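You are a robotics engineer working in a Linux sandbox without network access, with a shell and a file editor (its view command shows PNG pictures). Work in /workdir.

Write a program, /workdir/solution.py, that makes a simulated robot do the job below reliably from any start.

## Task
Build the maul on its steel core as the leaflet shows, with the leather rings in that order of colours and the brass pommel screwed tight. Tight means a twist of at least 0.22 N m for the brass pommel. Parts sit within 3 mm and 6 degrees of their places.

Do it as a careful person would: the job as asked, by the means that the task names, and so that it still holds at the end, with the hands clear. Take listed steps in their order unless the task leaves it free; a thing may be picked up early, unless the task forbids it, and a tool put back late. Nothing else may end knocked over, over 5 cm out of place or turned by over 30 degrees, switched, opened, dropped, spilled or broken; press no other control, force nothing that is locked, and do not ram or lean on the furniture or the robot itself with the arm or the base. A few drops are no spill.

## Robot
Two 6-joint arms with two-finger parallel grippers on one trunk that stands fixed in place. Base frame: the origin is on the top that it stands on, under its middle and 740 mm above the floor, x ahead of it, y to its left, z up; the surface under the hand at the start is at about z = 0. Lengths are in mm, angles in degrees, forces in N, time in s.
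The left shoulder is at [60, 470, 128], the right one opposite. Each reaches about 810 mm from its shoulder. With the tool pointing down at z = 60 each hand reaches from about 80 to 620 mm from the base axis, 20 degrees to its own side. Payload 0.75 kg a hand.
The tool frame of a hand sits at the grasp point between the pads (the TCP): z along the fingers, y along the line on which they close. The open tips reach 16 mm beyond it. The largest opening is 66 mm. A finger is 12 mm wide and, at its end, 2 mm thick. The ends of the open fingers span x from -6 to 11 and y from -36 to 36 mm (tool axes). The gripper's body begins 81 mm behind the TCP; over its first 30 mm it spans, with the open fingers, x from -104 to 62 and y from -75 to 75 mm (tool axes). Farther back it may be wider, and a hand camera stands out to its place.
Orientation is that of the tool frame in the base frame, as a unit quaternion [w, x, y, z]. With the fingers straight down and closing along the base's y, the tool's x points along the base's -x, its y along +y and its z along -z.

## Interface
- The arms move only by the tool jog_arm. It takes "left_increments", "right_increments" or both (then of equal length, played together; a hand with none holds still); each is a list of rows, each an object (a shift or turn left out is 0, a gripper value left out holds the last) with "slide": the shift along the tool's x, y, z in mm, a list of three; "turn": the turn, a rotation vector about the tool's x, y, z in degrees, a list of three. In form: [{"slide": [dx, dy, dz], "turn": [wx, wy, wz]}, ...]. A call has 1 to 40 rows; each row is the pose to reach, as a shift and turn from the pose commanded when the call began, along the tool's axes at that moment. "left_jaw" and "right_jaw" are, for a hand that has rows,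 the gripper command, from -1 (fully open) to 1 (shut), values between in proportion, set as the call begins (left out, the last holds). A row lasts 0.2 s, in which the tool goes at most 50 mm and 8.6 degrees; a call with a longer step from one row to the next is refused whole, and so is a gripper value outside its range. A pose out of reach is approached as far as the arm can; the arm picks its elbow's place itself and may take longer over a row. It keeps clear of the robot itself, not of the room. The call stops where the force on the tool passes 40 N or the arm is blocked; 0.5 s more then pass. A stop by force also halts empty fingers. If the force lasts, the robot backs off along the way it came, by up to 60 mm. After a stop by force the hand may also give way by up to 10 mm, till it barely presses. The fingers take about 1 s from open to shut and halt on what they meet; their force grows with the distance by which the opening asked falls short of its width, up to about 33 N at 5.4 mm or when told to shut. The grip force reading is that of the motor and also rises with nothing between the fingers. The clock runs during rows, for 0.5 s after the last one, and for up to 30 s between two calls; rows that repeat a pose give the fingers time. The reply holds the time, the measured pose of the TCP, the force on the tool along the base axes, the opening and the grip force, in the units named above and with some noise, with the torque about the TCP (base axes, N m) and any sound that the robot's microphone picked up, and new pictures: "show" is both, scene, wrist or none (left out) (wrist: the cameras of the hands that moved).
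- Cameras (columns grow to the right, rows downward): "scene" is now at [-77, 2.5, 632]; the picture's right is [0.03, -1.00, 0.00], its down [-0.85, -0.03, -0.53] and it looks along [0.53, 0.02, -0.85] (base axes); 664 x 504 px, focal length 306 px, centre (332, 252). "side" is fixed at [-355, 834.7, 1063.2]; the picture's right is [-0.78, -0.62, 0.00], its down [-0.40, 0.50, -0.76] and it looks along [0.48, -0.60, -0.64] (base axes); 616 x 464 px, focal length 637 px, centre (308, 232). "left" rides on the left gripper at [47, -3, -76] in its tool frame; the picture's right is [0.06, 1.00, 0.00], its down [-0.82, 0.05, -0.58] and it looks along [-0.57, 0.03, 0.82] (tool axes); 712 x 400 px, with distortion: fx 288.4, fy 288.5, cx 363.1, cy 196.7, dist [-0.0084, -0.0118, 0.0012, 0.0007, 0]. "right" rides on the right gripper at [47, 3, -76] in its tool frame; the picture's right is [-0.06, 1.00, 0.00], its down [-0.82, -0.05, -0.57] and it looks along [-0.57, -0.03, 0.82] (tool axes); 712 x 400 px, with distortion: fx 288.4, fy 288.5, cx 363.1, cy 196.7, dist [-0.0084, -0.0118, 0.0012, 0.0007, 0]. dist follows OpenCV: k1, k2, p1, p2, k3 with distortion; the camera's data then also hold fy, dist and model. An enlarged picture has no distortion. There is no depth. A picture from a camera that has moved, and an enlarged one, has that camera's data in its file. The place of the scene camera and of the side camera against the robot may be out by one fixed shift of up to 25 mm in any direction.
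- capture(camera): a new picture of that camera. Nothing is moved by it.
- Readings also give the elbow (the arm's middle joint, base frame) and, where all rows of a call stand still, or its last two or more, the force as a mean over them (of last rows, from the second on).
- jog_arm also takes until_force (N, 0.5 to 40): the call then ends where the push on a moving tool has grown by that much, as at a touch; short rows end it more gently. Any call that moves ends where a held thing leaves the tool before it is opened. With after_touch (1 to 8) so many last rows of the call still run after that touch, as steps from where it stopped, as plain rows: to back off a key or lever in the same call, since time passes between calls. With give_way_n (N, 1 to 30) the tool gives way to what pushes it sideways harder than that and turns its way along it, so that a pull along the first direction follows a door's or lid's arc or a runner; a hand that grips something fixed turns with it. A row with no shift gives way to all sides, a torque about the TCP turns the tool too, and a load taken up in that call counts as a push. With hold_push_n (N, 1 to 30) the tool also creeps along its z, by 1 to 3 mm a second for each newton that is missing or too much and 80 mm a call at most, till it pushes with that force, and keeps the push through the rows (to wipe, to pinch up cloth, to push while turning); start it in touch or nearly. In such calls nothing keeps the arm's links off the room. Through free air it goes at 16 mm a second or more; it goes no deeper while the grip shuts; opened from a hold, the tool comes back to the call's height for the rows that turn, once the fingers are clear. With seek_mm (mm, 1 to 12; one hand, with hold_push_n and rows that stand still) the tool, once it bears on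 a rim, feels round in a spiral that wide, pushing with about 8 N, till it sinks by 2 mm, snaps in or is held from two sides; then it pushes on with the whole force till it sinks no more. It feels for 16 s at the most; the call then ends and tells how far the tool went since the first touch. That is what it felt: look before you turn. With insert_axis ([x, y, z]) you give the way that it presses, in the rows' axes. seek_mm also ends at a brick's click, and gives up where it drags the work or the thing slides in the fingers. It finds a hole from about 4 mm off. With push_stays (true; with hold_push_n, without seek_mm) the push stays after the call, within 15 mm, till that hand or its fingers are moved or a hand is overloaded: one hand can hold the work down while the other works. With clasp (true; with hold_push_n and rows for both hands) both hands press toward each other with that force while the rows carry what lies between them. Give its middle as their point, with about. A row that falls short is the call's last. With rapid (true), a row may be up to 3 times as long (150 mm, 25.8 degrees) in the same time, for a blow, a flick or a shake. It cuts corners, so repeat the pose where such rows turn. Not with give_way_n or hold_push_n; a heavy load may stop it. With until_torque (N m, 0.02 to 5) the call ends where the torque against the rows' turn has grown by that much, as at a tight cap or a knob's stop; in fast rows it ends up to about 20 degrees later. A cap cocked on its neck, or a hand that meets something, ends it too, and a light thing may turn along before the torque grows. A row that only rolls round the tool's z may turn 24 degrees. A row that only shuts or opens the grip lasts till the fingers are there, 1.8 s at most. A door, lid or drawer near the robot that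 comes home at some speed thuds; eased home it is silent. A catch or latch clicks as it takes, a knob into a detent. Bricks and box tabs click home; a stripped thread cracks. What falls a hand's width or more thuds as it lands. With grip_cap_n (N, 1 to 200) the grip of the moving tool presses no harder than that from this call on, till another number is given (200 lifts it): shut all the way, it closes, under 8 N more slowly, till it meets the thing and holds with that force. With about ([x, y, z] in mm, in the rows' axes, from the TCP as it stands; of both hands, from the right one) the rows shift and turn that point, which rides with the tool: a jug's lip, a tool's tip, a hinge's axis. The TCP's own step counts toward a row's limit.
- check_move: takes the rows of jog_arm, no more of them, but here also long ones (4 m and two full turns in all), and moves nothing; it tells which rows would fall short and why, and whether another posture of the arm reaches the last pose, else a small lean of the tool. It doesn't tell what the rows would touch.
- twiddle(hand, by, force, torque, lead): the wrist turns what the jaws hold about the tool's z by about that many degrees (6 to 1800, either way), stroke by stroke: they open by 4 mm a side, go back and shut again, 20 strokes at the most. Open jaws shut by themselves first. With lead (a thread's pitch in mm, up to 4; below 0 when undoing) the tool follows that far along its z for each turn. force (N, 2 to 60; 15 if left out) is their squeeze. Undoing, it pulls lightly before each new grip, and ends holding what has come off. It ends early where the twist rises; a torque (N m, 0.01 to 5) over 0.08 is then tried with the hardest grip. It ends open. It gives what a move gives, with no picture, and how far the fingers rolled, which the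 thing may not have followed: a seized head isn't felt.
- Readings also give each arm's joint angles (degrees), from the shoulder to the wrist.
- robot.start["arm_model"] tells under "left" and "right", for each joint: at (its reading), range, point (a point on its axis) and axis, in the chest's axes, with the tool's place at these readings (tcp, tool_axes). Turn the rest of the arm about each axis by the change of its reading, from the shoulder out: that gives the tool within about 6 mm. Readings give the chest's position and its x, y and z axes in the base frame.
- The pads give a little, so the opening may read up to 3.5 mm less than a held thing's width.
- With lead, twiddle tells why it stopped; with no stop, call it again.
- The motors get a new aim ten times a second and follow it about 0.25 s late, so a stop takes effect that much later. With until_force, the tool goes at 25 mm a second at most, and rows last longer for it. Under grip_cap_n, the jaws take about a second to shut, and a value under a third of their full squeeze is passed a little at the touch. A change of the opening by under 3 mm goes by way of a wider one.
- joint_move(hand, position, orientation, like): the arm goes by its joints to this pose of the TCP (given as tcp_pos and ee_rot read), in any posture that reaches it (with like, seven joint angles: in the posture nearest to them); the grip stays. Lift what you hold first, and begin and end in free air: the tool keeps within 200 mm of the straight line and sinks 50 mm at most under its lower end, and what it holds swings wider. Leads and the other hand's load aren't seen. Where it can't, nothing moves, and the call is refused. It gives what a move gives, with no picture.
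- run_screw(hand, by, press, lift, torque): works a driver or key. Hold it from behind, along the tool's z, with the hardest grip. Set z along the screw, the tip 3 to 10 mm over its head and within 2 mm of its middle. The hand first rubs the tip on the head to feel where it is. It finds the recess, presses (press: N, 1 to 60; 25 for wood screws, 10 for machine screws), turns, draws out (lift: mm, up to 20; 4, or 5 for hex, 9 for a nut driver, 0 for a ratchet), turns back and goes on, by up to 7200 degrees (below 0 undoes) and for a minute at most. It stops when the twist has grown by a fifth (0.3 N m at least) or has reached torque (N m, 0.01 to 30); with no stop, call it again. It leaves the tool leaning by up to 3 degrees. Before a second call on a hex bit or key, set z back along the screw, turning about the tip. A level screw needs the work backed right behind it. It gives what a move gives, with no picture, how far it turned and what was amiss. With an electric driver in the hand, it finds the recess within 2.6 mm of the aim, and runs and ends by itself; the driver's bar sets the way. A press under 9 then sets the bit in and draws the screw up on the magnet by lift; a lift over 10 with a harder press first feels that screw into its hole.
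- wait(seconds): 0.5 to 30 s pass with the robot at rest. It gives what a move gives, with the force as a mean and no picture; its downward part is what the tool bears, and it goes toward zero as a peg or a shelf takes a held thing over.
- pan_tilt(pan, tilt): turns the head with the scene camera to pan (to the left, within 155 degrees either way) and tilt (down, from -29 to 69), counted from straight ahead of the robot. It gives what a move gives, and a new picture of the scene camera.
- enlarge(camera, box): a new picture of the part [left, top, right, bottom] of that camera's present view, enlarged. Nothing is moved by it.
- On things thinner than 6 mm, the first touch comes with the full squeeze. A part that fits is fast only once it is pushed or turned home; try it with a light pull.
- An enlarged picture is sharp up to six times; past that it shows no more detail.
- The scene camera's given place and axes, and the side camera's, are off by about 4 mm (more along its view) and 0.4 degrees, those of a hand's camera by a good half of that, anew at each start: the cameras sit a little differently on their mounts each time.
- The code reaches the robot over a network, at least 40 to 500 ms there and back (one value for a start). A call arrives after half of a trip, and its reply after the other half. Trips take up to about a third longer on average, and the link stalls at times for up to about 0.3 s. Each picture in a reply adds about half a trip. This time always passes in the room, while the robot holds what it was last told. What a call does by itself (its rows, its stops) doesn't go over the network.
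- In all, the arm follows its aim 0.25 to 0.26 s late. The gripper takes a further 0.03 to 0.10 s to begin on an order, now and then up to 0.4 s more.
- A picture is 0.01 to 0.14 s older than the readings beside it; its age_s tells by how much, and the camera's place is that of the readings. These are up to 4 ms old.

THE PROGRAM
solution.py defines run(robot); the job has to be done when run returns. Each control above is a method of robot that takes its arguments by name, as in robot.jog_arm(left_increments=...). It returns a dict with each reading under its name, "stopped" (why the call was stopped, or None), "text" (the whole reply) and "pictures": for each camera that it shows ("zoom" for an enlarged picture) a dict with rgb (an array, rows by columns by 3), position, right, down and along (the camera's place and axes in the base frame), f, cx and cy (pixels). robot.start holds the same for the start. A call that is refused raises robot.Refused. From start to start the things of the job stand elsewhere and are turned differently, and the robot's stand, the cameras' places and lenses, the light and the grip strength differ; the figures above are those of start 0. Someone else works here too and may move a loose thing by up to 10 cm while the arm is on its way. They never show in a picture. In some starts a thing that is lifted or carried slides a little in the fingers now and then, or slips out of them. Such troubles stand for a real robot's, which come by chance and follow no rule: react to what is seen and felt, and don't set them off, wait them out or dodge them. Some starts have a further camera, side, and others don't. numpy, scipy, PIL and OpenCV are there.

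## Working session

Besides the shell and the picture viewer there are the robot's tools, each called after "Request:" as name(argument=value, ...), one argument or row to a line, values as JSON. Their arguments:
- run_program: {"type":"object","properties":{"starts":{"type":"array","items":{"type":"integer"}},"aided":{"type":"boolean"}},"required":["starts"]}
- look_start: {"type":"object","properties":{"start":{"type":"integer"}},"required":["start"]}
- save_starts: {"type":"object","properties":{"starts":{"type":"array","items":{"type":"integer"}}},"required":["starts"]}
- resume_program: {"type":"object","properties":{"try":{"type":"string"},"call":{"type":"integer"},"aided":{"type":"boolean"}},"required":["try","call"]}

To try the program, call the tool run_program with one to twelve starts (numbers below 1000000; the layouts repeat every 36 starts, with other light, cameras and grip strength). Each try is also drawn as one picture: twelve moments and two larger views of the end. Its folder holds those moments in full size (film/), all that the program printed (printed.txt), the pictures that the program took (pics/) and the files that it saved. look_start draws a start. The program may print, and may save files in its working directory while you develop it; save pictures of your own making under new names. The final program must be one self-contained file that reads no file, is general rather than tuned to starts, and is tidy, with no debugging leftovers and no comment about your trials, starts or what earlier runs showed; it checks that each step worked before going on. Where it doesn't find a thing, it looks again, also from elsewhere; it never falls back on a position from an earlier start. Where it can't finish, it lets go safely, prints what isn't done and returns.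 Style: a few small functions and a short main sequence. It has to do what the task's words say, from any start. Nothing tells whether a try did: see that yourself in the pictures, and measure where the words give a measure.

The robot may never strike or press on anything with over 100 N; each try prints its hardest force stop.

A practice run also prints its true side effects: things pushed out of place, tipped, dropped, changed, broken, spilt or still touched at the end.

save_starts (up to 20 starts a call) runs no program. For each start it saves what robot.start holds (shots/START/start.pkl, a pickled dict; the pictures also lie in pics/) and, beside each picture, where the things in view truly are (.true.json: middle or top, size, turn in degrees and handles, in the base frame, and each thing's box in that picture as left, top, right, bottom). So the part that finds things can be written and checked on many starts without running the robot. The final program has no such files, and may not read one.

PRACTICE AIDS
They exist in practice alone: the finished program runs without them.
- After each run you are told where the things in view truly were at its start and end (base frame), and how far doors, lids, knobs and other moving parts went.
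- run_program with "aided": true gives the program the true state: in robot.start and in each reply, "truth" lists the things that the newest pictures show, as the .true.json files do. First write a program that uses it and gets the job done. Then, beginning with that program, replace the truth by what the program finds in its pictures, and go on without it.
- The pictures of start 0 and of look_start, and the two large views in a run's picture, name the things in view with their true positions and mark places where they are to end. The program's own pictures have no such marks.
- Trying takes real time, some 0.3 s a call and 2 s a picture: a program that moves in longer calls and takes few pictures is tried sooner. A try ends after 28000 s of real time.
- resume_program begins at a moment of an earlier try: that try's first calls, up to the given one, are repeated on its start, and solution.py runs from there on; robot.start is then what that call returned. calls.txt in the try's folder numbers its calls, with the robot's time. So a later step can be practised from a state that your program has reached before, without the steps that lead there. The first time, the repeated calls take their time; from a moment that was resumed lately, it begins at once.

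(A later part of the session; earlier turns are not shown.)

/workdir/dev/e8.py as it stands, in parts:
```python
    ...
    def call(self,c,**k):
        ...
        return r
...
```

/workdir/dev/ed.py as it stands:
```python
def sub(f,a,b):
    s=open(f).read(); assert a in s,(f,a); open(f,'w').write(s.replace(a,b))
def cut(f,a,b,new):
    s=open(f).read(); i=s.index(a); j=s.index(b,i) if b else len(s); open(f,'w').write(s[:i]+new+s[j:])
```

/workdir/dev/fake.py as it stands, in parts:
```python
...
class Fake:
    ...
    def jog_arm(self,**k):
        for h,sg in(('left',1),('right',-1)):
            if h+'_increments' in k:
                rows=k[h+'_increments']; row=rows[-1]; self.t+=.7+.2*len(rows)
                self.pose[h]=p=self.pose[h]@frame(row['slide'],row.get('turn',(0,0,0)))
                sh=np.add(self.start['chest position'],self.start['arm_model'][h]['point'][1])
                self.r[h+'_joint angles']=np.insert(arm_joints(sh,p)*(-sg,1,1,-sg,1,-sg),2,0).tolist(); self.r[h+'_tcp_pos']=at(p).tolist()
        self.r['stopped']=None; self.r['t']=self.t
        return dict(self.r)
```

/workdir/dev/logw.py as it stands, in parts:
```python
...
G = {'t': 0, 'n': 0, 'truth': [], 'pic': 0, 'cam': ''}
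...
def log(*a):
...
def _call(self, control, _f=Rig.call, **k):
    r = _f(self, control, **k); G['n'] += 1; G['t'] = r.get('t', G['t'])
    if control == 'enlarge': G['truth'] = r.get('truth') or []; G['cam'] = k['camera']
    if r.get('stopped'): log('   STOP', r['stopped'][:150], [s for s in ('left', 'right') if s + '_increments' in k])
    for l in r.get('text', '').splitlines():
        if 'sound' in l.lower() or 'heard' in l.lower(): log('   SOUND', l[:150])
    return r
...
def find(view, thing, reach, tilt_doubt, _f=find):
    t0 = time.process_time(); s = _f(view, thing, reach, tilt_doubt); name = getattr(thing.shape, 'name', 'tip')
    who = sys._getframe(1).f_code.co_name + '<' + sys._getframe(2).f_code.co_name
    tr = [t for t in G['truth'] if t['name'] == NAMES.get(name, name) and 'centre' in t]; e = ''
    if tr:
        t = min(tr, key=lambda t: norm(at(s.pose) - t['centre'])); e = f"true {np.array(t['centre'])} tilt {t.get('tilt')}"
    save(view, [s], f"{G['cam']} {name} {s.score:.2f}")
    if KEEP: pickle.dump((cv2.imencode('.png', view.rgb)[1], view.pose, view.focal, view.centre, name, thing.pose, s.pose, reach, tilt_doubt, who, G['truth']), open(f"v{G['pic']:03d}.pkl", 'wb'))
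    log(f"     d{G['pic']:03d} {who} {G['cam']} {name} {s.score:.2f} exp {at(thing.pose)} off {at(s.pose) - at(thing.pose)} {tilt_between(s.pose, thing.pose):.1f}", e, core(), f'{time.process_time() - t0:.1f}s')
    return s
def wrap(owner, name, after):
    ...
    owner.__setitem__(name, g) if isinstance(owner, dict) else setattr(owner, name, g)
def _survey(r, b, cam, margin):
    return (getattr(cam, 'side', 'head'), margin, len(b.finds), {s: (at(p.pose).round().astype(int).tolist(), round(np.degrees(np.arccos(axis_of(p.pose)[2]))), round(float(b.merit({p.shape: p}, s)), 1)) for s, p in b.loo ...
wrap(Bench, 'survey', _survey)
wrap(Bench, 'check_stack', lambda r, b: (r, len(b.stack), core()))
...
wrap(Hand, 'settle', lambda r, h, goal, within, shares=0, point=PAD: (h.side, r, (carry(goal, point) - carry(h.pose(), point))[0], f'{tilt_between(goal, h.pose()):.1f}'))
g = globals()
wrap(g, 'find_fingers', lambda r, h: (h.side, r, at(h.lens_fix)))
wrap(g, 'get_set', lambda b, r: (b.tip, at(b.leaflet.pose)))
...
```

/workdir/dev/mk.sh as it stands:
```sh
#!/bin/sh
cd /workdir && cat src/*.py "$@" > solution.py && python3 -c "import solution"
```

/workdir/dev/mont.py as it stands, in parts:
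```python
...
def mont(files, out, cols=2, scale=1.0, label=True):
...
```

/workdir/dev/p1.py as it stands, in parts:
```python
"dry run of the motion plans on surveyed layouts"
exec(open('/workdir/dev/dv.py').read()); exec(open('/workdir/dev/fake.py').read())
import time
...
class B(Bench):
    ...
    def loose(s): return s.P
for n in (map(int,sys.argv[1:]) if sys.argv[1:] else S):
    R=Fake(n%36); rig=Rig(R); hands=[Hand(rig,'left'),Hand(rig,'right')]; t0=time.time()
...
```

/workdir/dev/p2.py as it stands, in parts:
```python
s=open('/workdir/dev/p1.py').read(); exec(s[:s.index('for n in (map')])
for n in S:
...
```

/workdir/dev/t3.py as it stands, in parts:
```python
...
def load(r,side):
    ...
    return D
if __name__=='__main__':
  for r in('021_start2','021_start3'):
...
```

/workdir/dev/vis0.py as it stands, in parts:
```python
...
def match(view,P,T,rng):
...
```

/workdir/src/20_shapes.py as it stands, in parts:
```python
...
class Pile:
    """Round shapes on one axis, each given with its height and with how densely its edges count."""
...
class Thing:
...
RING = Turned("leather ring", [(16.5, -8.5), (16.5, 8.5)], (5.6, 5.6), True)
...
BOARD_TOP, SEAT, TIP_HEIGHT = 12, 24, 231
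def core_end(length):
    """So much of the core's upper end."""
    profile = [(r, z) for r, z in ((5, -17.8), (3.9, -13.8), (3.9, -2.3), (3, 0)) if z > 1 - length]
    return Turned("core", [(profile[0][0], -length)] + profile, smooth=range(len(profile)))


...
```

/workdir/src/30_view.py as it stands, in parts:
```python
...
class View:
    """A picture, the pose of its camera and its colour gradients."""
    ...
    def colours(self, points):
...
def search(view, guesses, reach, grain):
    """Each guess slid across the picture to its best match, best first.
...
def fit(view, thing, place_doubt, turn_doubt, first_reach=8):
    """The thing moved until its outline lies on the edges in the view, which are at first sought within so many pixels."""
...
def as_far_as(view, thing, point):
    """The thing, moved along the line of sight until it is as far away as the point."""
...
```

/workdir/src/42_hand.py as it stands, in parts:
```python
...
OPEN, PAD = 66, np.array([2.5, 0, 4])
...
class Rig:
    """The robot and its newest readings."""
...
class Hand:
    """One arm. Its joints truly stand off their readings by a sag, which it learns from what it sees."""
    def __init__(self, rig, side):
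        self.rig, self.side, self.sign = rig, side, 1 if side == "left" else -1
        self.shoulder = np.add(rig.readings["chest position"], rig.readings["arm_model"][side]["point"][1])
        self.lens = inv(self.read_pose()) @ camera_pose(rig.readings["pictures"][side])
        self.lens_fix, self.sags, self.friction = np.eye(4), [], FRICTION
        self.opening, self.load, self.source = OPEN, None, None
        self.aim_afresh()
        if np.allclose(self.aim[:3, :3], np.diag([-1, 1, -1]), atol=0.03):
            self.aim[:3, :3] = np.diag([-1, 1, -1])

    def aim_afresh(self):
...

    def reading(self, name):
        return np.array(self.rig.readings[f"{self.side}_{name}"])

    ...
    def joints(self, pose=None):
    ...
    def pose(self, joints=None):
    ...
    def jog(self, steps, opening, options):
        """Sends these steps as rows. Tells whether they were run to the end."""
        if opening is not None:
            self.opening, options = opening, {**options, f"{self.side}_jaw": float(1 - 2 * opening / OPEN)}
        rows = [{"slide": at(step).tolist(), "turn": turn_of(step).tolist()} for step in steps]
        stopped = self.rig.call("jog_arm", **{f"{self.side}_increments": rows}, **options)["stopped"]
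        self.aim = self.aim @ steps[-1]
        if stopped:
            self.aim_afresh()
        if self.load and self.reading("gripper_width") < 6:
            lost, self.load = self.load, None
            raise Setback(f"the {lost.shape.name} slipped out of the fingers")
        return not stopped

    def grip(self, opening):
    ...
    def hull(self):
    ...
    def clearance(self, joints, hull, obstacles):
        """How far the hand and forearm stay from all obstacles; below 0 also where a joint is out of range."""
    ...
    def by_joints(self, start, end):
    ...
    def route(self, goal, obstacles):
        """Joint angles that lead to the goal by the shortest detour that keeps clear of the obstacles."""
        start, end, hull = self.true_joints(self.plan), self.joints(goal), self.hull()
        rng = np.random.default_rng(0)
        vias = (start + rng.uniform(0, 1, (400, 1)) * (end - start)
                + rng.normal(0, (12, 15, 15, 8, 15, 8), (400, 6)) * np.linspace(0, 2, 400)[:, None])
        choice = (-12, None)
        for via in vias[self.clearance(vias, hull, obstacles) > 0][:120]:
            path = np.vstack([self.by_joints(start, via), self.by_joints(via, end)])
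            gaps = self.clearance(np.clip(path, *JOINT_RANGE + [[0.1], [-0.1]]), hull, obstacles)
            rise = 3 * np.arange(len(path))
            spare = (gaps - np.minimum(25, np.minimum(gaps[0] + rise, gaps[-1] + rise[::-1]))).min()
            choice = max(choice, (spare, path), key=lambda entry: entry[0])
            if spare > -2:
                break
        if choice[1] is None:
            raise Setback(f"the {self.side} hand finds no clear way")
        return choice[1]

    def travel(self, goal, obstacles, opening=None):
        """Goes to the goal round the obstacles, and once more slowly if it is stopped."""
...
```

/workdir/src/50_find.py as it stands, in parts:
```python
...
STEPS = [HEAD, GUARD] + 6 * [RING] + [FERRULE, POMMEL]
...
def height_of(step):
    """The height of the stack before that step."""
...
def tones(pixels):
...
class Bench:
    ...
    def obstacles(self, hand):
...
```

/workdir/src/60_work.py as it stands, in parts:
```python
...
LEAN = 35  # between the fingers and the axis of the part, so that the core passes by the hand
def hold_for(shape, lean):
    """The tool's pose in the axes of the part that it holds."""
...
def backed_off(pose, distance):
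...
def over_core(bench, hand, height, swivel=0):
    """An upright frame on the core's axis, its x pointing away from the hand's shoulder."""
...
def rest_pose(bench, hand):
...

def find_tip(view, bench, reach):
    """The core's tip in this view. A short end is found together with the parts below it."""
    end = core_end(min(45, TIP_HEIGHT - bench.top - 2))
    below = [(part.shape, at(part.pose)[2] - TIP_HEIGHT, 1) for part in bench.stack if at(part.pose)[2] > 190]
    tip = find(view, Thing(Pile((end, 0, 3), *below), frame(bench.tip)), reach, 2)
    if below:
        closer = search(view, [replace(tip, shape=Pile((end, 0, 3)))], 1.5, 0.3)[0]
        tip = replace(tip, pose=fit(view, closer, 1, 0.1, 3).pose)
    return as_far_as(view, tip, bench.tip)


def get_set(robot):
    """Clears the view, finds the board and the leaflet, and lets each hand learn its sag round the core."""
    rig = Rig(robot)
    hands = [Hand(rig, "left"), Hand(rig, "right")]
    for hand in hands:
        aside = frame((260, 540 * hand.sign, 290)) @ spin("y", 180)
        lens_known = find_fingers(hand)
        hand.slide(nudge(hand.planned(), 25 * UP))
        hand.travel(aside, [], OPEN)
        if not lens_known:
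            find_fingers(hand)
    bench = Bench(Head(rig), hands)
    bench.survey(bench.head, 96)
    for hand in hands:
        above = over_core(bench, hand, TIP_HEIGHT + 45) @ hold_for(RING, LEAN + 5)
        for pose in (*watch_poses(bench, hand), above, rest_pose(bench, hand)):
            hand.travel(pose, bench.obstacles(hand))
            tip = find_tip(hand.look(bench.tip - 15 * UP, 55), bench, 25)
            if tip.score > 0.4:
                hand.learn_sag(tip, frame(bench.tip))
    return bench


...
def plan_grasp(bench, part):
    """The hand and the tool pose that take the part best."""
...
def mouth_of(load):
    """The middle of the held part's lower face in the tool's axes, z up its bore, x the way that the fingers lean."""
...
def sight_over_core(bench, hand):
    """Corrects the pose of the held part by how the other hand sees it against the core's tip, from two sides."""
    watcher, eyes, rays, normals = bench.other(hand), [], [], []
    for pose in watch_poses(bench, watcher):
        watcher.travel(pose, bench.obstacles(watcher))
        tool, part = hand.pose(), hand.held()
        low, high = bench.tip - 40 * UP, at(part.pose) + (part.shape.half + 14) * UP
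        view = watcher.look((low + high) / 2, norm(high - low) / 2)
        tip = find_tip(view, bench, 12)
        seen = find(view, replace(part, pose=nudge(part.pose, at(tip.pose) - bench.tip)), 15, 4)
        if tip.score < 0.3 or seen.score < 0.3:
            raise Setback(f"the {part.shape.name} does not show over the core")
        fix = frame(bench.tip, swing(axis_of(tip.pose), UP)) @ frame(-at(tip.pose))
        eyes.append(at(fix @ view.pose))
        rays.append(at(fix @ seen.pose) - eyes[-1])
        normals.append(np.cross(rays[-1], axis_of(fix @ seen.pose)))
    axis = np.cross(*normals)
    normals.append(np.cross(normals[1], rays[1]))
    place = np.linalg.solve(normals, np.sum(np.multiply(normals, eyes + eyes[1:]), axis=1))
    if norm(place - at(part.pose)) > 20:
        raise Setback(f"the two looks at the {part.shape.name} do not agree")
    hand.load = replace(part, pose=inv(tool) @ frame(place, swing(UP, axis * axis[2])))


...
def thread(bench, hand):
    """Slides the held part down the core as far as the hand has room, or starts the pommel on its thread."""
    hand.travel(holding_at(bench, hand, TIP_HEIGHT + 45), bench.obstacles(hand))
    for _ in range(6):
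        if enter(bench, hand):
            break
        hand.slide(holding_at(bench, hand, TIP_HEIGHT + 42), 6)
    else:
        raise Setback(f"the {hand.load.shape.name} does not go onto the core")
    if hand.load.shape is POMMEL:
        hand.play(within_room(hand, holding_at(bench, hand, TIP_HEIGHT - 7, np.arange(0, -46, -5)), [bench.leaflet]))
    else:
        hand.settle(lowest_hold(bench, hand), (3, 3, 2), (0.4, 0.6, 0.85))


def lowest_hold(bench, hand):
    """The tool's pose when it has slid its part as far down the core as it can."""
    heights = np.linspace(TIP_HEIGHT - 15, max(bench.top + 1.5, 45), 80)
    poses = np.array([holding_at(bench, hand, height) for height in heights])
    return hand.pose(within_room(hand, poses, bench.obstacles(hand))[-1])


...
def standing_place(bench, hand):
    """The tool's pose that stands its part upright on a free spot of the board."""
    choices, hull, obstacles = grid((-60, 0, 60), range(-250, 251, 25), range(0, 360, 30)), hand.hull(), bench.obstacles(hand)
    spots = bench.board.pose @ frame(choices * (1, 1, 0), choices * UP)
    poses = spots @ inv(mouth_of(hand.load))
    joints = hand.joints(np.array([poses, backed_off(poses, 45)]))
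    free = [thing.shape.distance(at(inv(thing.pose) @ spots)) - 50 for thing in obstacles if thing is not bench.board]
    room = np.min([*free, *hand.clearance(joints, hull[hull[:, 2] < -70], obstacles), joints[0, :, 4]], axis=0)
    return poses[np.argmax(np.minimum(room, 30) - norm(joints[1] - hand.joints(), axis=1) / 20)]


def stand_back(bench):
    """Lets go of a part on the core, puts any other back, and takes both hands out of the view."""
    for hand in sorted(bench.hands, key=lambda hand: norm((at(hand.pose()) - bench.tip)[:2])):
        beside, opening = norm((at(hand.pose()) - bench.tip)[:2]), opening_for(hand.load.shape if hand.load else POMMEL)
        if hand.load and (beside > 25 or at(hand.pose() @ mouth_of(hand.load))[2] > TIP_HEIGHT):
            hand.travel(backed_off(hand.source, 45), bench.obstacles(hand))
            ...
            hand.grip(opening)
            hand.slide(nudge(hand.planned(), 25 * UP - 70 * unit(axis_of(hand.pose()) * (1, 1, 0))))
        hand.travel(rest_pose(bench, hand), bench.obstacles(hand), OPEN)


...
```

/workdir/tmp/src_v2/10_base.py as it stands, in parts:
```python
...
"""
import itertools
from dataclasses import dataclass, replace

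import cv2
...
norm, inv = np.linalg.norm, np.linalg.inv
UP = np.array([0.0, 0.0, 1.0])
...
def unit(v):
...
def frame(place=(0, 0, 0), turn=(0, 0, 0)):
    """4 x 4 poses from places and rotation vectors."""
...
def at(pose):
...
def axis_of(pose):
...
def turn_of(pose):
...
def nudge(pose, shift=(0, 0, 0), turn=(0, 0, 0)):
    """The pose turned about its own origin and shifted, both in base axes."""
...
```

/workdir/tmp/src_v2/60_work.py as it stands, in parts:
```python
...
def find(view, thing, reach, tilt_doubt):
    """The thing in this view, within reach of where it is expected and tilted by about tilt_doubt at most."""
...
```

```bash
cd /workdir/runs/028_start3; python3 - <<'EOF'
import pickle,glob
d=pickle.load(open('v006.pkl','rb')); print(d[-1])
EOF
cd /workdir; cat > dev/e9.py <<'EOF'

def run(robot):
    log(robot.start['text'])
    rig=Rig(robot)
    for k in range(3):
        r=rig.call('jog_arm',left_increments=[{'slide':[0,0,-15*(k>0)]}]*3); log(r['left_tcp_pos'],r['left_joint angles'],r['left_wrist_force'])
EOF
dev/mk.sh dev/logw.py dev/e9.py
```

```text
[{'name': 'maul head', 'centre': [345.0, 162.0, 47.0], 'size': [54.0, 53.0, 70.0], 'yaw': 45.0, 'tilt': 0, 'foot_top_z': [12.0, 82.0]}, {'name': 'brass guard', 'centre': [254.0, -188.0, 19.0], 'size': [44.0, 42.0, 14.0], 'yaw': 121.0, 'tilt': 0, 'foot_top_z': [12.0, 26.0]}, {'name': 'leather grip ring', 'centre': [228.0, -259.0, 9.0], 'size': [33.0, 31.0, 17.0], 'yaw': -119.0, 'tilt': 0, 'foot_top_z': [0.0, 17.0]}, {'name': 'leather grip ring', 'centre': [492.0, 27.0, 9.0], 'size': [33.0, 31.0, 17.0], 'yaw': -17.0, 'tilt': 0, 'foot_top_z': [0.0, 17.0]}, {'name': 'leather grip ring', 'centre': [281.0, -29.0, 21.0], 'size': [33.0, 31.0, 17.0], 'yaw': 68.0, 'tilt': 0, 'foot_top_z': [12.0, 29.0]}, {'name':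 'leather grip ring', 'centre': [428.0, 97.0, 21.0], 'size': [33.0, 31.0, 17.0], 'yaw': -132.0, 'tilt': 0, 'foot_top_z': [12.0, 29.0]}, {'name': 'leather grip ring', 'centre': [507.0, -119.0, 9.0], 'size': [33.0, 31.0, 17.0], 'yaw': 115.0, 'tilt': 0, 'foot_top_z': [0.0, 17.0]}, {'name': 'leather grip ring', 'centre': [298.0, 89.0, 21.0], 'size': [33.0, 31.0, 17.0], 'yaw': 147.0, 'tilt': 0, 'foot_top_z': [12.0, 29.0]}, {'name': 'ferrule', 'centre': [283.0, 253.0, 17.0], 'size': [34.0, 33.0, 10.0], 'yaw': -126.0, 'tilt': 0, 'foot_top_z': [12.0, 22.0]}, {'name': 'brass pommel', 'centre': [215.0, -59.0, 11.0], 'size': [37.0, 36.0, 22.0], 'yaw': 9.0, 'tilt': 0, 'foot_top_z': [0.0, 23.0]}, {'name': 'maul core', 'centre': [360.0, 5.0, 122.0], 'size': [44.0, 51.0, 219.0], 'yaw': -90.0, 'tilt': 0, 'foot_top_z': [12.0, 231.0]}, {'name': 'maul kit board', 'centre': [360.0, 5.0, 12.0], 'size': [600.0, 220.0, 23.0], 'yaw': -90.0, 'tilt': 0, 'foot_top_z': [0.0, 23.0]}, {'name': 'polishing cloth', 'centre': [354.0, 483.0, 15.0], 'corners': [[230.0, 505.0, 1.0], [290.0, 428.0, 2.0], [443.0, 430.0, 6.0], [434.0, 554.0, 1.0]], 'top_z': 48.0, 'own_corners': [[396.0, 429.0, 1.0], [434.0, 554.0, 1.0], [428.0, 555.0, 1.0], [255.0, 512.0, 1.0]], 'lies_open': 0.36}, {'name': 'leaflet', 'centre': [612.0, 288.0, 133.0], 'size': [420.0, 193.0, 265.0], 'yaw': -92.0, 'tilt': 0, 'foot_top_z': [0.0, 265.0]}, {'name': 'polishing cloth', 'centre': [381.0, -499.0, 15.0], 'corners': [[242.0, -444.0, 1.0], [260.0, -533.0, 22.0], [479.0, -503.0, 11.0], [465.0, -448.0, 4.0]], 'top_z': 55.0, 'own_corners': [[456.0, -494.0, 1.0], [381.0, -450.0, 8.0], [242.0, -444.0, 1.0], [408.0, -573.0, 1.0]], 'lies_open': 0.32}]
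```

Request:
resume_program(
  try="028_start3",
  call=222,
)

```text
start 3: the program ran to its end; ended at 411 s after 3 calls; force stops 0; side effects: none; picture: runs/032_start3/film.png
truly, at the start (base frame, mm): maul head middle [345.0, 162.0, 47.0], turned 45.0 degrees; brass guard middle [254.0, -188.0, 19.0], turned 121.0 degrees; leather grip ring middle [228.0, -259.0, 9.0], turned -119.0 degrees; leather grip ring middle [492.0, 27.0, 9.0], turned -17.0 degrees; leather grip ring middle [281.0, -29.0, 21.0], turned 68.0 degrees; leather grip ring middle [428.0, 97.0, 21.0], turned -132.0 degrees; leather grip ring middle [507.0, -119.0, 9.0], turned 115.0 degrees; leather grip ring middle [298.0, 89.0, 21.0], turned 147.0 degrees; ferrule middle [283.0, 253.0, 17.0], turned -126.0 degrees; brass pommel middle [215.0, -59.0, 11.0], turned 9.0 degrees; maul core middle [360.0, 5.0, 122.0], turned -90.0 degrees; maul kit board middle [360.0, 5.0, 12.0], turned -90.0 degrees; leaflet middle [612.0, 288.0, 133.0], turned -92.0 degrees; polishing cloth middle [354.0, 483.0, 15.0], its own corners [[396.0, 429.0, 1.0], [434.0, 554.0, 1.0], [428.0, 555.0, 1.0], [255.0, 512.0, 1.0]], 36% lying open
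truly, at the end (base frame, mm): maul head middle [359.0, 5.0, 59.0], turned 61.0 degrees; brass guard middle [360.0, 5.0, 101.0], turned -83.0 degrees; leather grip ring middle [360.0, 5.0, 117.0], turned 107.0 degrees; leather grip ring middle [360.0, 5.0, 134.0], turned -57.0 degrees; leather grip ring middle [360.0, 4.0, 151.0], turned 57.0 degrees; leather grip ring middle [428.0, 97.0, 21.0], turned -132.0 degrees; leather grip ring middle [507.0, -119.0, 9.0], turned 115.0 degrees; leather grip ring middle [298.0, 89.0, 21.0], turned 147.0 degrees; ferrule middle [283.0, 253.0, 17.0], turned -126.0 degrees; brass pommel middle [215.0, -59.0, 11.0], turned 9.0 degrees; maul core middle [360.0, 5.0, 122.0], turned -90.0 degrees; maul kit board middle [360.0, 5.0, 12.0], turned -90.0 degrees; leaflet middle [612.0, 288.0, 133.0], turned -92.0 degrees
```

```bash
cd /workdir && cut -c1-520 runs/032_start3/log.txt
```

```text
   0    0.0 t: 407.8
left_tcp_pos: [353.5, -3.5, 170.3]
left_ee_rot: [0.313, 0.463, 0.812, -0.167]
left_wrist_force: [-0.2, 0.1, -0.9]
left_mean force: [0.56, -2.05, 0.8]
left_ft_torque: [-0.25, -0.26, -0.03]
left_gripper_width: 51.5
left_finger_force: 0.1
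left_joint angles: [58.3, 15.2, 0.0, 90.7, -0.5, 32.5, -0.8]
left_elbow: [131.0, 354.0, 402.1]
left hand out of reach, approached as far as the arm can: row 1 (row 1: the arm can't take that pose from this posture; short by 0.0 mm and 4.0 degrees)
right_tcp_pos: [236.3, -89.0, 182.5]
right_ee_rot: [0.423, -0.362, 0.81, 0.183]
right_wrist_force: [2.2, 4.8, -1.9]
right_mean force: [2.46, 4.8, -1.45]
right_ft_torque: [-0.02, 0.07, 0.01]
right_gripper_width: 65.7
right_finger_force: 0.0
right_joint angles: [75.8, -10.9, 0.0, 128.0, -64.6, 25.5, 78.8]
right_elbow: [60.0, -467.9, 433.8]
left joints allow a turn about the tool's z of: [170.0, -170.0]
chest position: [0.1, 0.0, 128.0]
chest axes: [[1.0, 0.0, 0.0], [0.0, 1.0, 0.0], [0.0, 0.0, 1.0]]
head pan, tilt: [0.0, 54.1]
   1  409.0 [353.5, -3.5, 170.2] [58.3, 15.2, 0.0, 90.7, -0.5, 32.6, -0.8] [-0.4, 0.5, -0.5]
   2  410.2 [342.0, 7.1, 133.7] [58.9, 15.2, 0.0, 97.4, -1.4, 27.2, 0.6] [11.0, -14.7, -1.4]
   3  411.4 [336.7, 14.8, 145.9] [59.0, 12.6, 0.0, 98.9, -1.6, 27.9, 0.7] [8.9, -14.4, -2.9]
```

```bash
cd /workdir && cat > dev/q3.py <<'EOF'
s=open('/workdir/dev/p1.py').read(); exec(s[:s.index('for n in (map')])
R=Fake(0); rig=Rig(R); hands=[Hand(rig,'left'),Hand(rig,'right')]; b=B(hands,0)
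for h in hands: h.travel(rest_pose(b,h),b.obstacles(h))
part=b.P[0]; hand,goal=plan_grasp(b,part); hand.travel(backed_off(goal,45),b.obstacles(hand)); b.P.pop(0)
hand.load=replace(part,pose=inv(goal)@part.pose)
p=standing_place(b,hand); print(at(p@mouth_of(hand.load)),hand.joints(p),hand.joints(backed_off(p,45)),hand.joints())
for q in (p,backed_off(p,45),hand.pose()): print([round(float(hand.clearance(hand.joints(q),hand.hull(),[o]))) for o in b.obstacles(hand)])
hand.travel(backed_off(p,45),b.obstacles(hand))
EOF
cd dev; python3 q3.py
```

```text
[369.3 130.4  12. ] [ 72.2  47.6  62.6 -59.1  39.7  79.4] [ 73.7  41.2  66.6 -57.1  42.2  77.5] [ 55.7  19.3 103.1  35.7  74.7  38.4]
[0, 12, 12, 12, 12, 12, 12, 12, 12, 12, 12, 12, 12, 12, 12, 12, 12, 12, 12, 12, 12]
[40, 52, 52, 52, 52, 52, 52, 52, 32, 52, 52, 52, 52, 52, 52, 52, 52, 52, 52, 52, 52]
[29, 41, 41, 41, 41, 41, 41, 41, 27, 41, 41, 41, 41, 41, 41, 41, 41, 41, 41, 41, 41]Traceback (most recent call last):
  File "/workdir/dev/q3.py", line 8, in <module>
    hand.travel(backed_off(p,45),b.obstacles(hand))
    ~~~~~~~~~~~^^^^^^^^^^^^^^^^^^^^^^^^^^^^^^^^^^^^
  File "/workdir/src/42_hand.py", line 247, in travel
    path, self.friction = self.route(goal, obstacles), (self.friction + FRICTION) / 2
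                          ~~~~~~~~~~^^^^^^^^^^^^^^^^^
  File "/workdir/src/42_hand.py", line 239, in route
    raise Setback(f"the {self.side} hand finds no clear way")
Setback: the right hand finds no clear way
```

```bash
cd /workdir && python3 - <<'EOF'
exec(open('dev/ed.py').read())
f='src/42_hand.py'
cut(f,'        vias = (start + rng','            gaps = self.clearance(np.clip','''        shares = rng.uniform((0, 0.5), (0.5, 1), (500, 2))[..., None]
        detours = rng.normal((0, -8, -4, 0, 4, 0), (10, 15, 15, 8, 15, 8), (500, 6)) * np.linspace(0, 2, 500)[:, None]
        choice = (-12, None)
        for vias in (start + shares * (end - start) + detours[:, None])[::2]:
            if self.clearance(np.linspace(*vias, 5), hull, obstacles).min() < 0:
                continue
            path = np.vstack([self.by_joints(*ends) for ends in itertools.pairwise([start, *vias, end])])
''')
sub(f,'(500, 2)','(250, 2)'); sub(f,'(500, 6)) * np.linspace(0, 2, 500)','(250, 6)) * np.linspace(0, 2, 250)'); sub(f,'(start + shares * (end - start) + detours[:, None])[::2]','start + shares * (end - start) + detours[:, None]')
cut(f,'''        stopped = self.rig.call("jog_arm"''','''        if self.load and self.reading''','''        reply = self.rig.call("jog_arm", **{f"{self.side}_increments": rows}, **options)
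        self.aim, self.stopped = self.aim @ steps[-1], reply["stopped"]
        if self.stopped or "out of reach" in reply["text"]:
            self.aim_afresh()
            if "now the measured one" not in reply["text"]:
                self.pin_aim()
''')
sub(f,'        return not stopped\n','        return not self.stopped\n')
sub(f,'    def reading(self','''    def pin_aim(self):
        """Tells the arm its aim outright, since rows count from it and a row that fell short has moved it."""
        with suppress(self.rig.robot.Refused):
            self.rig.call("joint_move", hand=self.side, position=at(self.aim).tolist(),
                          orientation=np.roll(Rotation.from_matrix(self.aim[:3, :3]).as_quat(), 1).tolist(),
                          like=self.reading("joint angles").tolist())

    def reading(self''')
sub(f,'self.opening, self.load, self.source = OPEN, None, None','self.opening, self.load, self.source, self.stopped = OPEN, None, None, None')
sub('src/10_base.py','import itertools\n','import itertools\nfrom contextlib import suppress\n')
f='src/60_work.py'
sub(f,'np.minimum(room, 30) - norm(joints[1] - hand.joints(), axis=1) / 20','np.minimum(room, 20) - norm(at(poses) - at(hand.pose()), axis=1) / 15 - abs(joints[0, :, 3]) / 10')
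sub(f,'25 * UP - 70 *','40 * UP - 70 *')
sub(f,'(3, 3, 2), (0.4, 0.6, 0.85))','(3, 3, 7), (0.4, 0.6, 0.85))')
sub(f,'max(bench.top + 1.5, 45)','max(bench.top + 2, 45)')
sub(f,'tip = find_tip(view, bench, 12)','tip = find_tip(view, bench, 20)')
sub(f,'bench.tip - 40 * UP, at(part.pose) + (part.shape.half + 14) * UP','bench.tip - 42 * UP, at(part.pose) + (part.shape.half + 20) * UP')
sub('dev/fake.py',"self.r['stopped']=None;","self.r['stopped']=None; self.r['text']='';")
sub('dev/logw.py',"if 'sound' in l.lower() or 'heard' in l.lower(): log('   SOUND', l[:150])","if control != 'enlarge' and not re.match(r'(t|left_[\\w ]+|right_[\\w ]+|chest \\w+|head pan, tilt|\\w+ joints allow.*|stops so far):|stopped', l): log('   TEXT', l[:200])")
sub('dev/logw.py','import pickle,','import re, pickle,')
sub('dev/logw.py',"r = _f(self, control, **k); G","""if control == 'joint_move': log('   PIN')
    try: r = _f(self, control, **k)
    except self.robot.Refused as e: log('   REFUSED', e); raise
    G""")
sub('dev/logw.py',"g = globals()\n","""def _travel(r, h, goal, *a):
    e = at(h.pose()) - at(goal); t = norm(turn_of(h.pose() @ inv(goal)))
    return (norm(e) > 10 or t > 2) and ('OFF', h.side, e, round(t, 1))
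wrap(Hand, 'travel', _travel)
g = globals()
""")
EOF
cd dev; python3 q3.py; python3 p1.py 0 17 | cut -c1-150
cat > tips.py <<'EOF'
exec(open('/workdir/dev/dv.py').read())
import time
def load(f):
    d=pickle.load(open(f,'rb')); return View(cv2.imdecode(d[0],1),*d[1:4]),d
def views(pat,name):
    for f in sorted(glob.glob(f'/workdir/runs/{pat}/v*.pkl')):
        d=pickle.load(open(f,'rb'))
        if d[4]==name: yield f[14:-4].replace('_start','s'),View(cv2.imdecode(d[0],1),*d[1:4]),d
def strip(view,pose,k=5):
    side=unit(np.cross(axis_of(pose),at(pose)-at(view.pose))); X,Z=np.meshgrid(np.arange(-9,9,1/k),np.arange(20,-26,-1/k))
    im=view.colours(at(pose)+X[...,None]*side+Z[...,None]*axis_of(pose)).copy(); im[20*k,:4*k]=im[20*k,-4*k:]=(255,0,255); im[-15:,[4*k,14*k]]=(0,255,255); return im
def label(im,t):
    for i,l in enumerate(t.split()): cv2.putText(im,l,(1,10+11*i),0,.38,(0,0,0),3); cv2.putText(im,l,(1,10+11*i),0,.38,(255,255,0),1)
    return Image.fromarray(im)
if __name__=='__main__' and len(sys.argv)>1 and sys.argv[0].endswith('tips.py'):
    mont([label(strip(v,d[6]),n.replace('/',' ')) for n,v,d in views(sys.argv[1],'tip')][:68],'/workdir/tmp/m.png',17)
EOF
python3 tips.py '028*'
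```

```text
[ 250.1 -144.9   12. ] [  36.    25.2  104.4   48.8   83.8 -135. ] [  33.4   22.2  100.2   47.    90.2 -131.1] [ 55.7  19.3 103.1  35.7  74.7  38.4]
[0, 12, 12, 12, 12, 12, 12, 12, 12, 12, 12, 12, 12, 12, 12, 12, 12, 12, 12, 12, 12]
[40, 52, 52, 52, 52, 52, 52, 52, 52, 52, 52, 52, 35, 52, 52, 52, 52, 52, 52, 52, 52]
[29, 41, 41, 41, 41, 41, 41, 41, 27, 41, 41, 41, 41, 41, 41, 41, 41, 41, 41, 41, 41]
start 0 [309.8 -44.8 231. ] [480.1 300.7   6.5]
   0 right [ 139.8 -102.2   27.1] tilt 90 lean 55 [ 57.4  22.6 107.2  37.4  68.   34.9] gap 6.2 drop 118
      pre right [ 51.7  33.4  77.7 -10.4 102.7 162.3] 15.0 7.1 0.1
   1 right [ 321.2 -202.9   19.2] tilt 1 lean 35 [ 51.2  34.7  84.4 -10.4  94.7 163.3] gap 1.6 drop 2
   2 left [ 157.  -168.2    8.6] tilt 0 lean 35 [-82.4  44.6  67.9   6.2  32.4  -9.8] gap 3.6 drop 2
   3 left [332.5 219.9  20.6] tilt 0 lean 35 [ -48.8   33.1   86.7   11.8   93.1 -161.6] gap 3.5 drop 2
   4 right [434.8  -6.2  14.6] tilt 25 lean 35 [46.6 43.9 63.8 15.2 55.   4.6] gap 1.8 drop 2
   5 left [225.9   1.5  20.5] tilt 0 lean 35 [-62.4  21.8 106.7 -44.4  30.2  72.5] gap 3.5 drop 2
   6 right [ 351.5 -363.5    8.6] tilt 0 lean 35 [ 37.3  18.6 115.6 -29.   71.7 142.9] gap 3.6 drop 2
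   7 right [200.7  94.8  20.6] tilt 0 lean 35 [ 74.9  32.1  88.7   7.4  24.5 -10.8] gap 3.5 drop 2
   8 right [ 458.9 -160.4    5.1] tilt 0 lean 25 [ 38.4  24.4 101.5  -3.   29.1   5.2] gap 1.6 drop 2
    swivel 10
   9 right [ 187.3 -248.8   17.8] tilt 30 lean 35 [  60.6   -0.4  133.2    0.5   54.5 -135.1] gap 2.8 drop 4
   screw right [24.5 24.5 24.5 24.5 24.5 24.5 24.5] t 364 10
start 17 [310.  56. 231.] [489.4 379.6   8.1]
      over left [-58.8 -12.6 113.   -0.    4.7   0. ] -99.0 3.9 0.3
   0 left [468.5 341.9  40.6] tilt 57 lean 75 [-14.2  12.5 111.8  -9.7  35.9  -6.3] gap 6.2 drop 192
   1 left [189.4  -3.6  15.2] tilt 24 lean 35 [-70.6  24.6  98.  -17.1  42.   88. ] gap 1.9 drop 2
   2 left [182.2 148.9   8.7] tilt 1 lean 35 [-54.4  23.6 106.5 -27.   75.2 141.8] gap 3.1 drop 2
   3 left [393.7  80.1  20.6] tilt 0 lean 35 [-39.4  26.5  98.9 -44.8  39.4  82.3] gap 3.6 drop 2
   4 left [ 212.1 -146.9   20.7] tilt 1 lean 35 [-76.1  41.5  71.5  -0.4  31.7   1.4] gap 3.9 drop 2
   5 left [309.  365.9  16.3] tilt 34 lean 35 [ -21.7   -2.2  134.9    0.8   47.7 -112.2] gap 6.4 drop 2
   6 left [292.4 133.   20.6] tilt 0 lean 35 [-39.5  23.6 103.6 -38.1  65.3 120.9] gap 3.5 drop 2
   7 right [ 433.  -185.6   15.5] tilt 29 lean 35 [36.2 26.1 93.1  1.9 53.2 26.6] gap 7.3 drop 2
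   8 left [211.6 357.5  16.1] tilt 52 lean 35 [-11.8 -10.1 148.4 -24.4  55.  -94.6] gap 1.3 drop 2
    swivel 10
   9 right [325.3 -33.2  23.9] tilt 3 lean 35 [ 62.9  22.2 105.3 -28.5  23.4  46.8] gap 2.9 drop 4
   screw left [24.5 24.5 24.5 24.5 24.5 24.5 24.5] t 360 8
```

View /workdir/tmp/m.png

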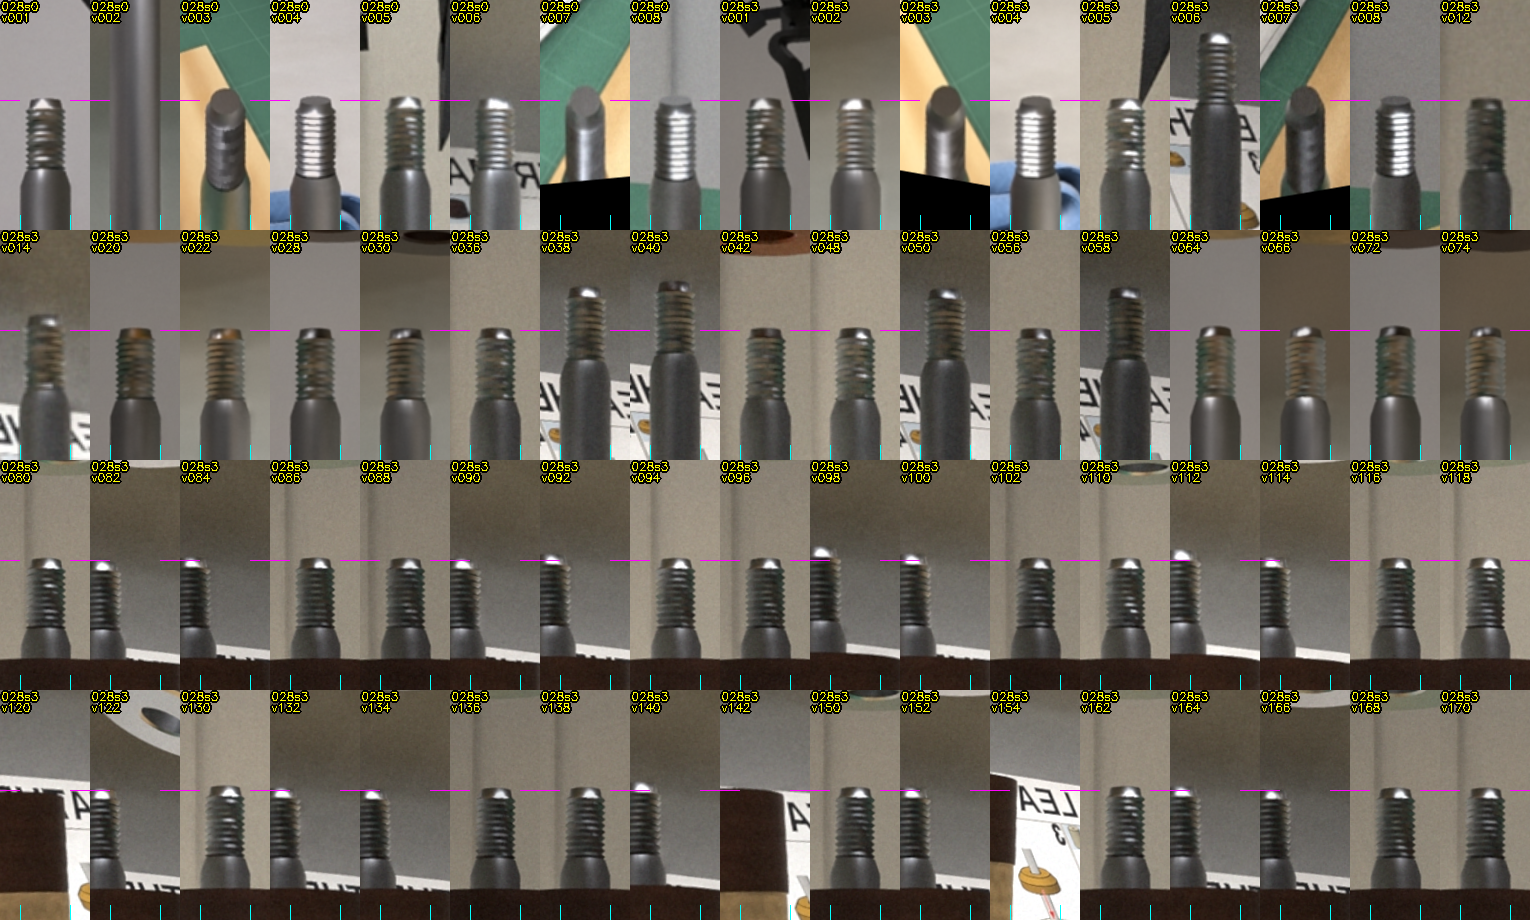

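```bash
cd /workdir && python3 - <<'EOF'
exec(open('dev/ed.py').read())
f='src/60_work.py'
cut(f,'def find_tip','def get_set','''def onto_thread(view, tip):
    """The tip, slid along the core to the end of the only stretch that shows cross stripes."""
    up, heights = axis_of(tip.pose), np.arange(-60, 50, 0.5)
    across = np.outer(np.linspace(-2.5, 2.5, 11), unit(np.cross(up, at(tip.pose) - at(view.pose))))
    strip = cv2.blur(tones(view.colours(at(tip.pose) + np.outer(heights, up)[:, None] + across)), (3, 1))
    change = abs(np.diff(strip.mean(axis=2), axis=0)).mean(axis=1)
    pattern = np.repeat([-0.8, 0, 1, 0, -0.8], [20, 2, 29, 2, 12])
    end = heights[np.correlate(change ** 2 / (change ** 2 + 0.03 ** 2), pattern).argmax() + 50]
    return replace(tip, pose=nudge(tip.pose, end * up * (abs(end) > 2)))


def find_tip(view, bench, reach):
    """The core's tip in this view. A short end is found together with the parts below it."""
    end = core_end(min(45, TIP_HEIGHT - bench.top - 2))
    below = [(part.shape, at(part.pose)[2] - TIP_HEIGHT, 1) for part in bench.stack if at(part.pose)[2] > 190]
    tip = find(view, Thing(Pile((end, 0, 3), *below), frame(bench.tip)), reach, 2)
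    if below:
        closer = search(view, [replace(tip, shape=Pile((end, 0, 3)))], 1.5, 0.3)[0]
        tip = replace(tip, pose=fit(view, closer, 1, 0.1, 3).pose)
    else:
        tip = fit(view, onto_thread(view, tip), 2, 2, 4)
    return as_far_as(view, tip, bench.tip)


''')
EOF
cat > dev/tips2.py <<'EOF'
exec(open('/workdir/dev/tips.py').read())
class B: pass
def mkb(d):
    b=B(); b.tip=at(d[5]); c=[t for t in d[10] if t['name']=='maul core']
    n=d[11] if len(d)>11 else sum(norm(np.subtract(t['centre'],c[0]['centre'])[:2])<6 and 40<t['centre'][2]<225 for t in d[10] if t['name']!='maul core')
    b.top=height_of(n); b.stack=[Thing(STEPS[k],frame((*b.tip[:2],height_of(k)+STEPS[k].half))) for k in range(n)]; return b
if sys.argv[0].endswith('tips2.py'):
    ims=[]; lo,hi=map(int,sys.argv[2:4])
    for n,v,d in itertools.islice(views(sys.argv[1],'tip'),lo,hi):
        t=find_tip(v,mkb(d),max(d[7],20)); ims.append(label(strip(v,t.pose),n.replace('/',' ')+f' {t.score:.2f}'))
    mont(ims,'/workdir/tmp/m.png',17)
EOF
cd dev; python3 tips2.py '028*' 0 51
```

```text
(no output)
```

View /workdir/tmp/m.png

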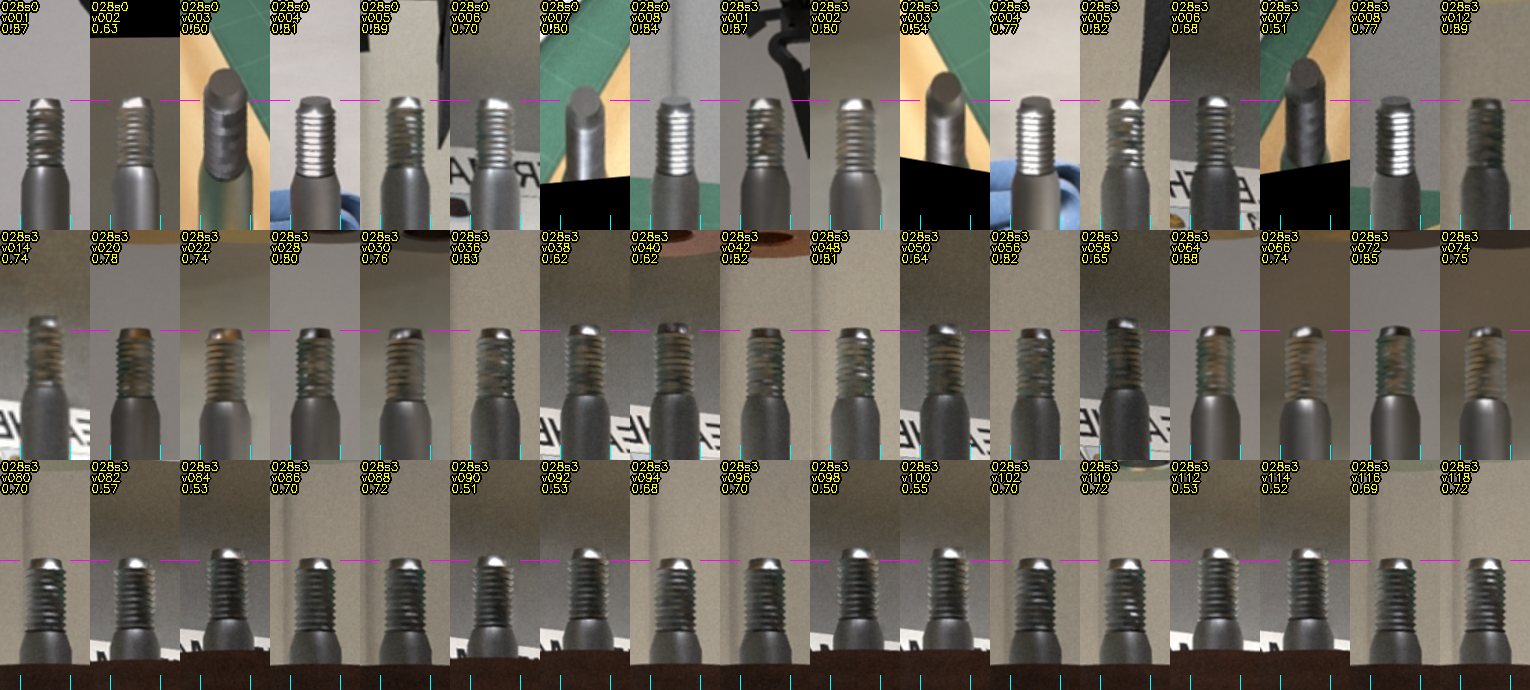

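```bash
cd /workdir && python3 - <<'EOF'
exec(open('dev/ed.py').read())
f='src/60_work.py'
sub(f,'''    else:
        tip = fit(view, onto_thread''','''    elif unit(at(view.pose) - bench.tip)[2] < 0.4:
        tip = fit(view, onto_thread''')
sub(f,'end * up * (abs(end) > 2)','end * up')
sub(f,'over_core(bench, hand, TIP_HEIGHT + 45) @ hold_for(RING, LEAN + 5)','over_core(bench, hand, TIP_HEIGHT + 32) @ frame((-15, 0, 0)) @ hold_for(RING, LEAN + 3)')
cut(f,'    axis = np.cross(*normals)','    if norm(place','''    axis = np.cross(*normals)
    normals = np.vstack([unit(np.array(normals)), unit(np.cross(normals, rays)) / 10])
    place = np.linalg.lstsq(normals, (normals * np.tile(eyes, (2, 1))).sum(axis=1))[0]
''')
sub('src/20_shapes.py','smooth=range(len(profile)))','smooth=range(len(profile) - 2))')
sub('dev/logw.py',"who, G['truth']),","who, G['truth'], len(G['b'].stack) if 'b' in G else 0),")
sub('dev/logw.py',"def _survey(r, b, cam, margin):\n","def _survey(r, b, cam, margin):\n    G['b'] = b\n")
EOF
cd dev; python3 tips2.py '028*' 0 51
```

```text
(no output)
```

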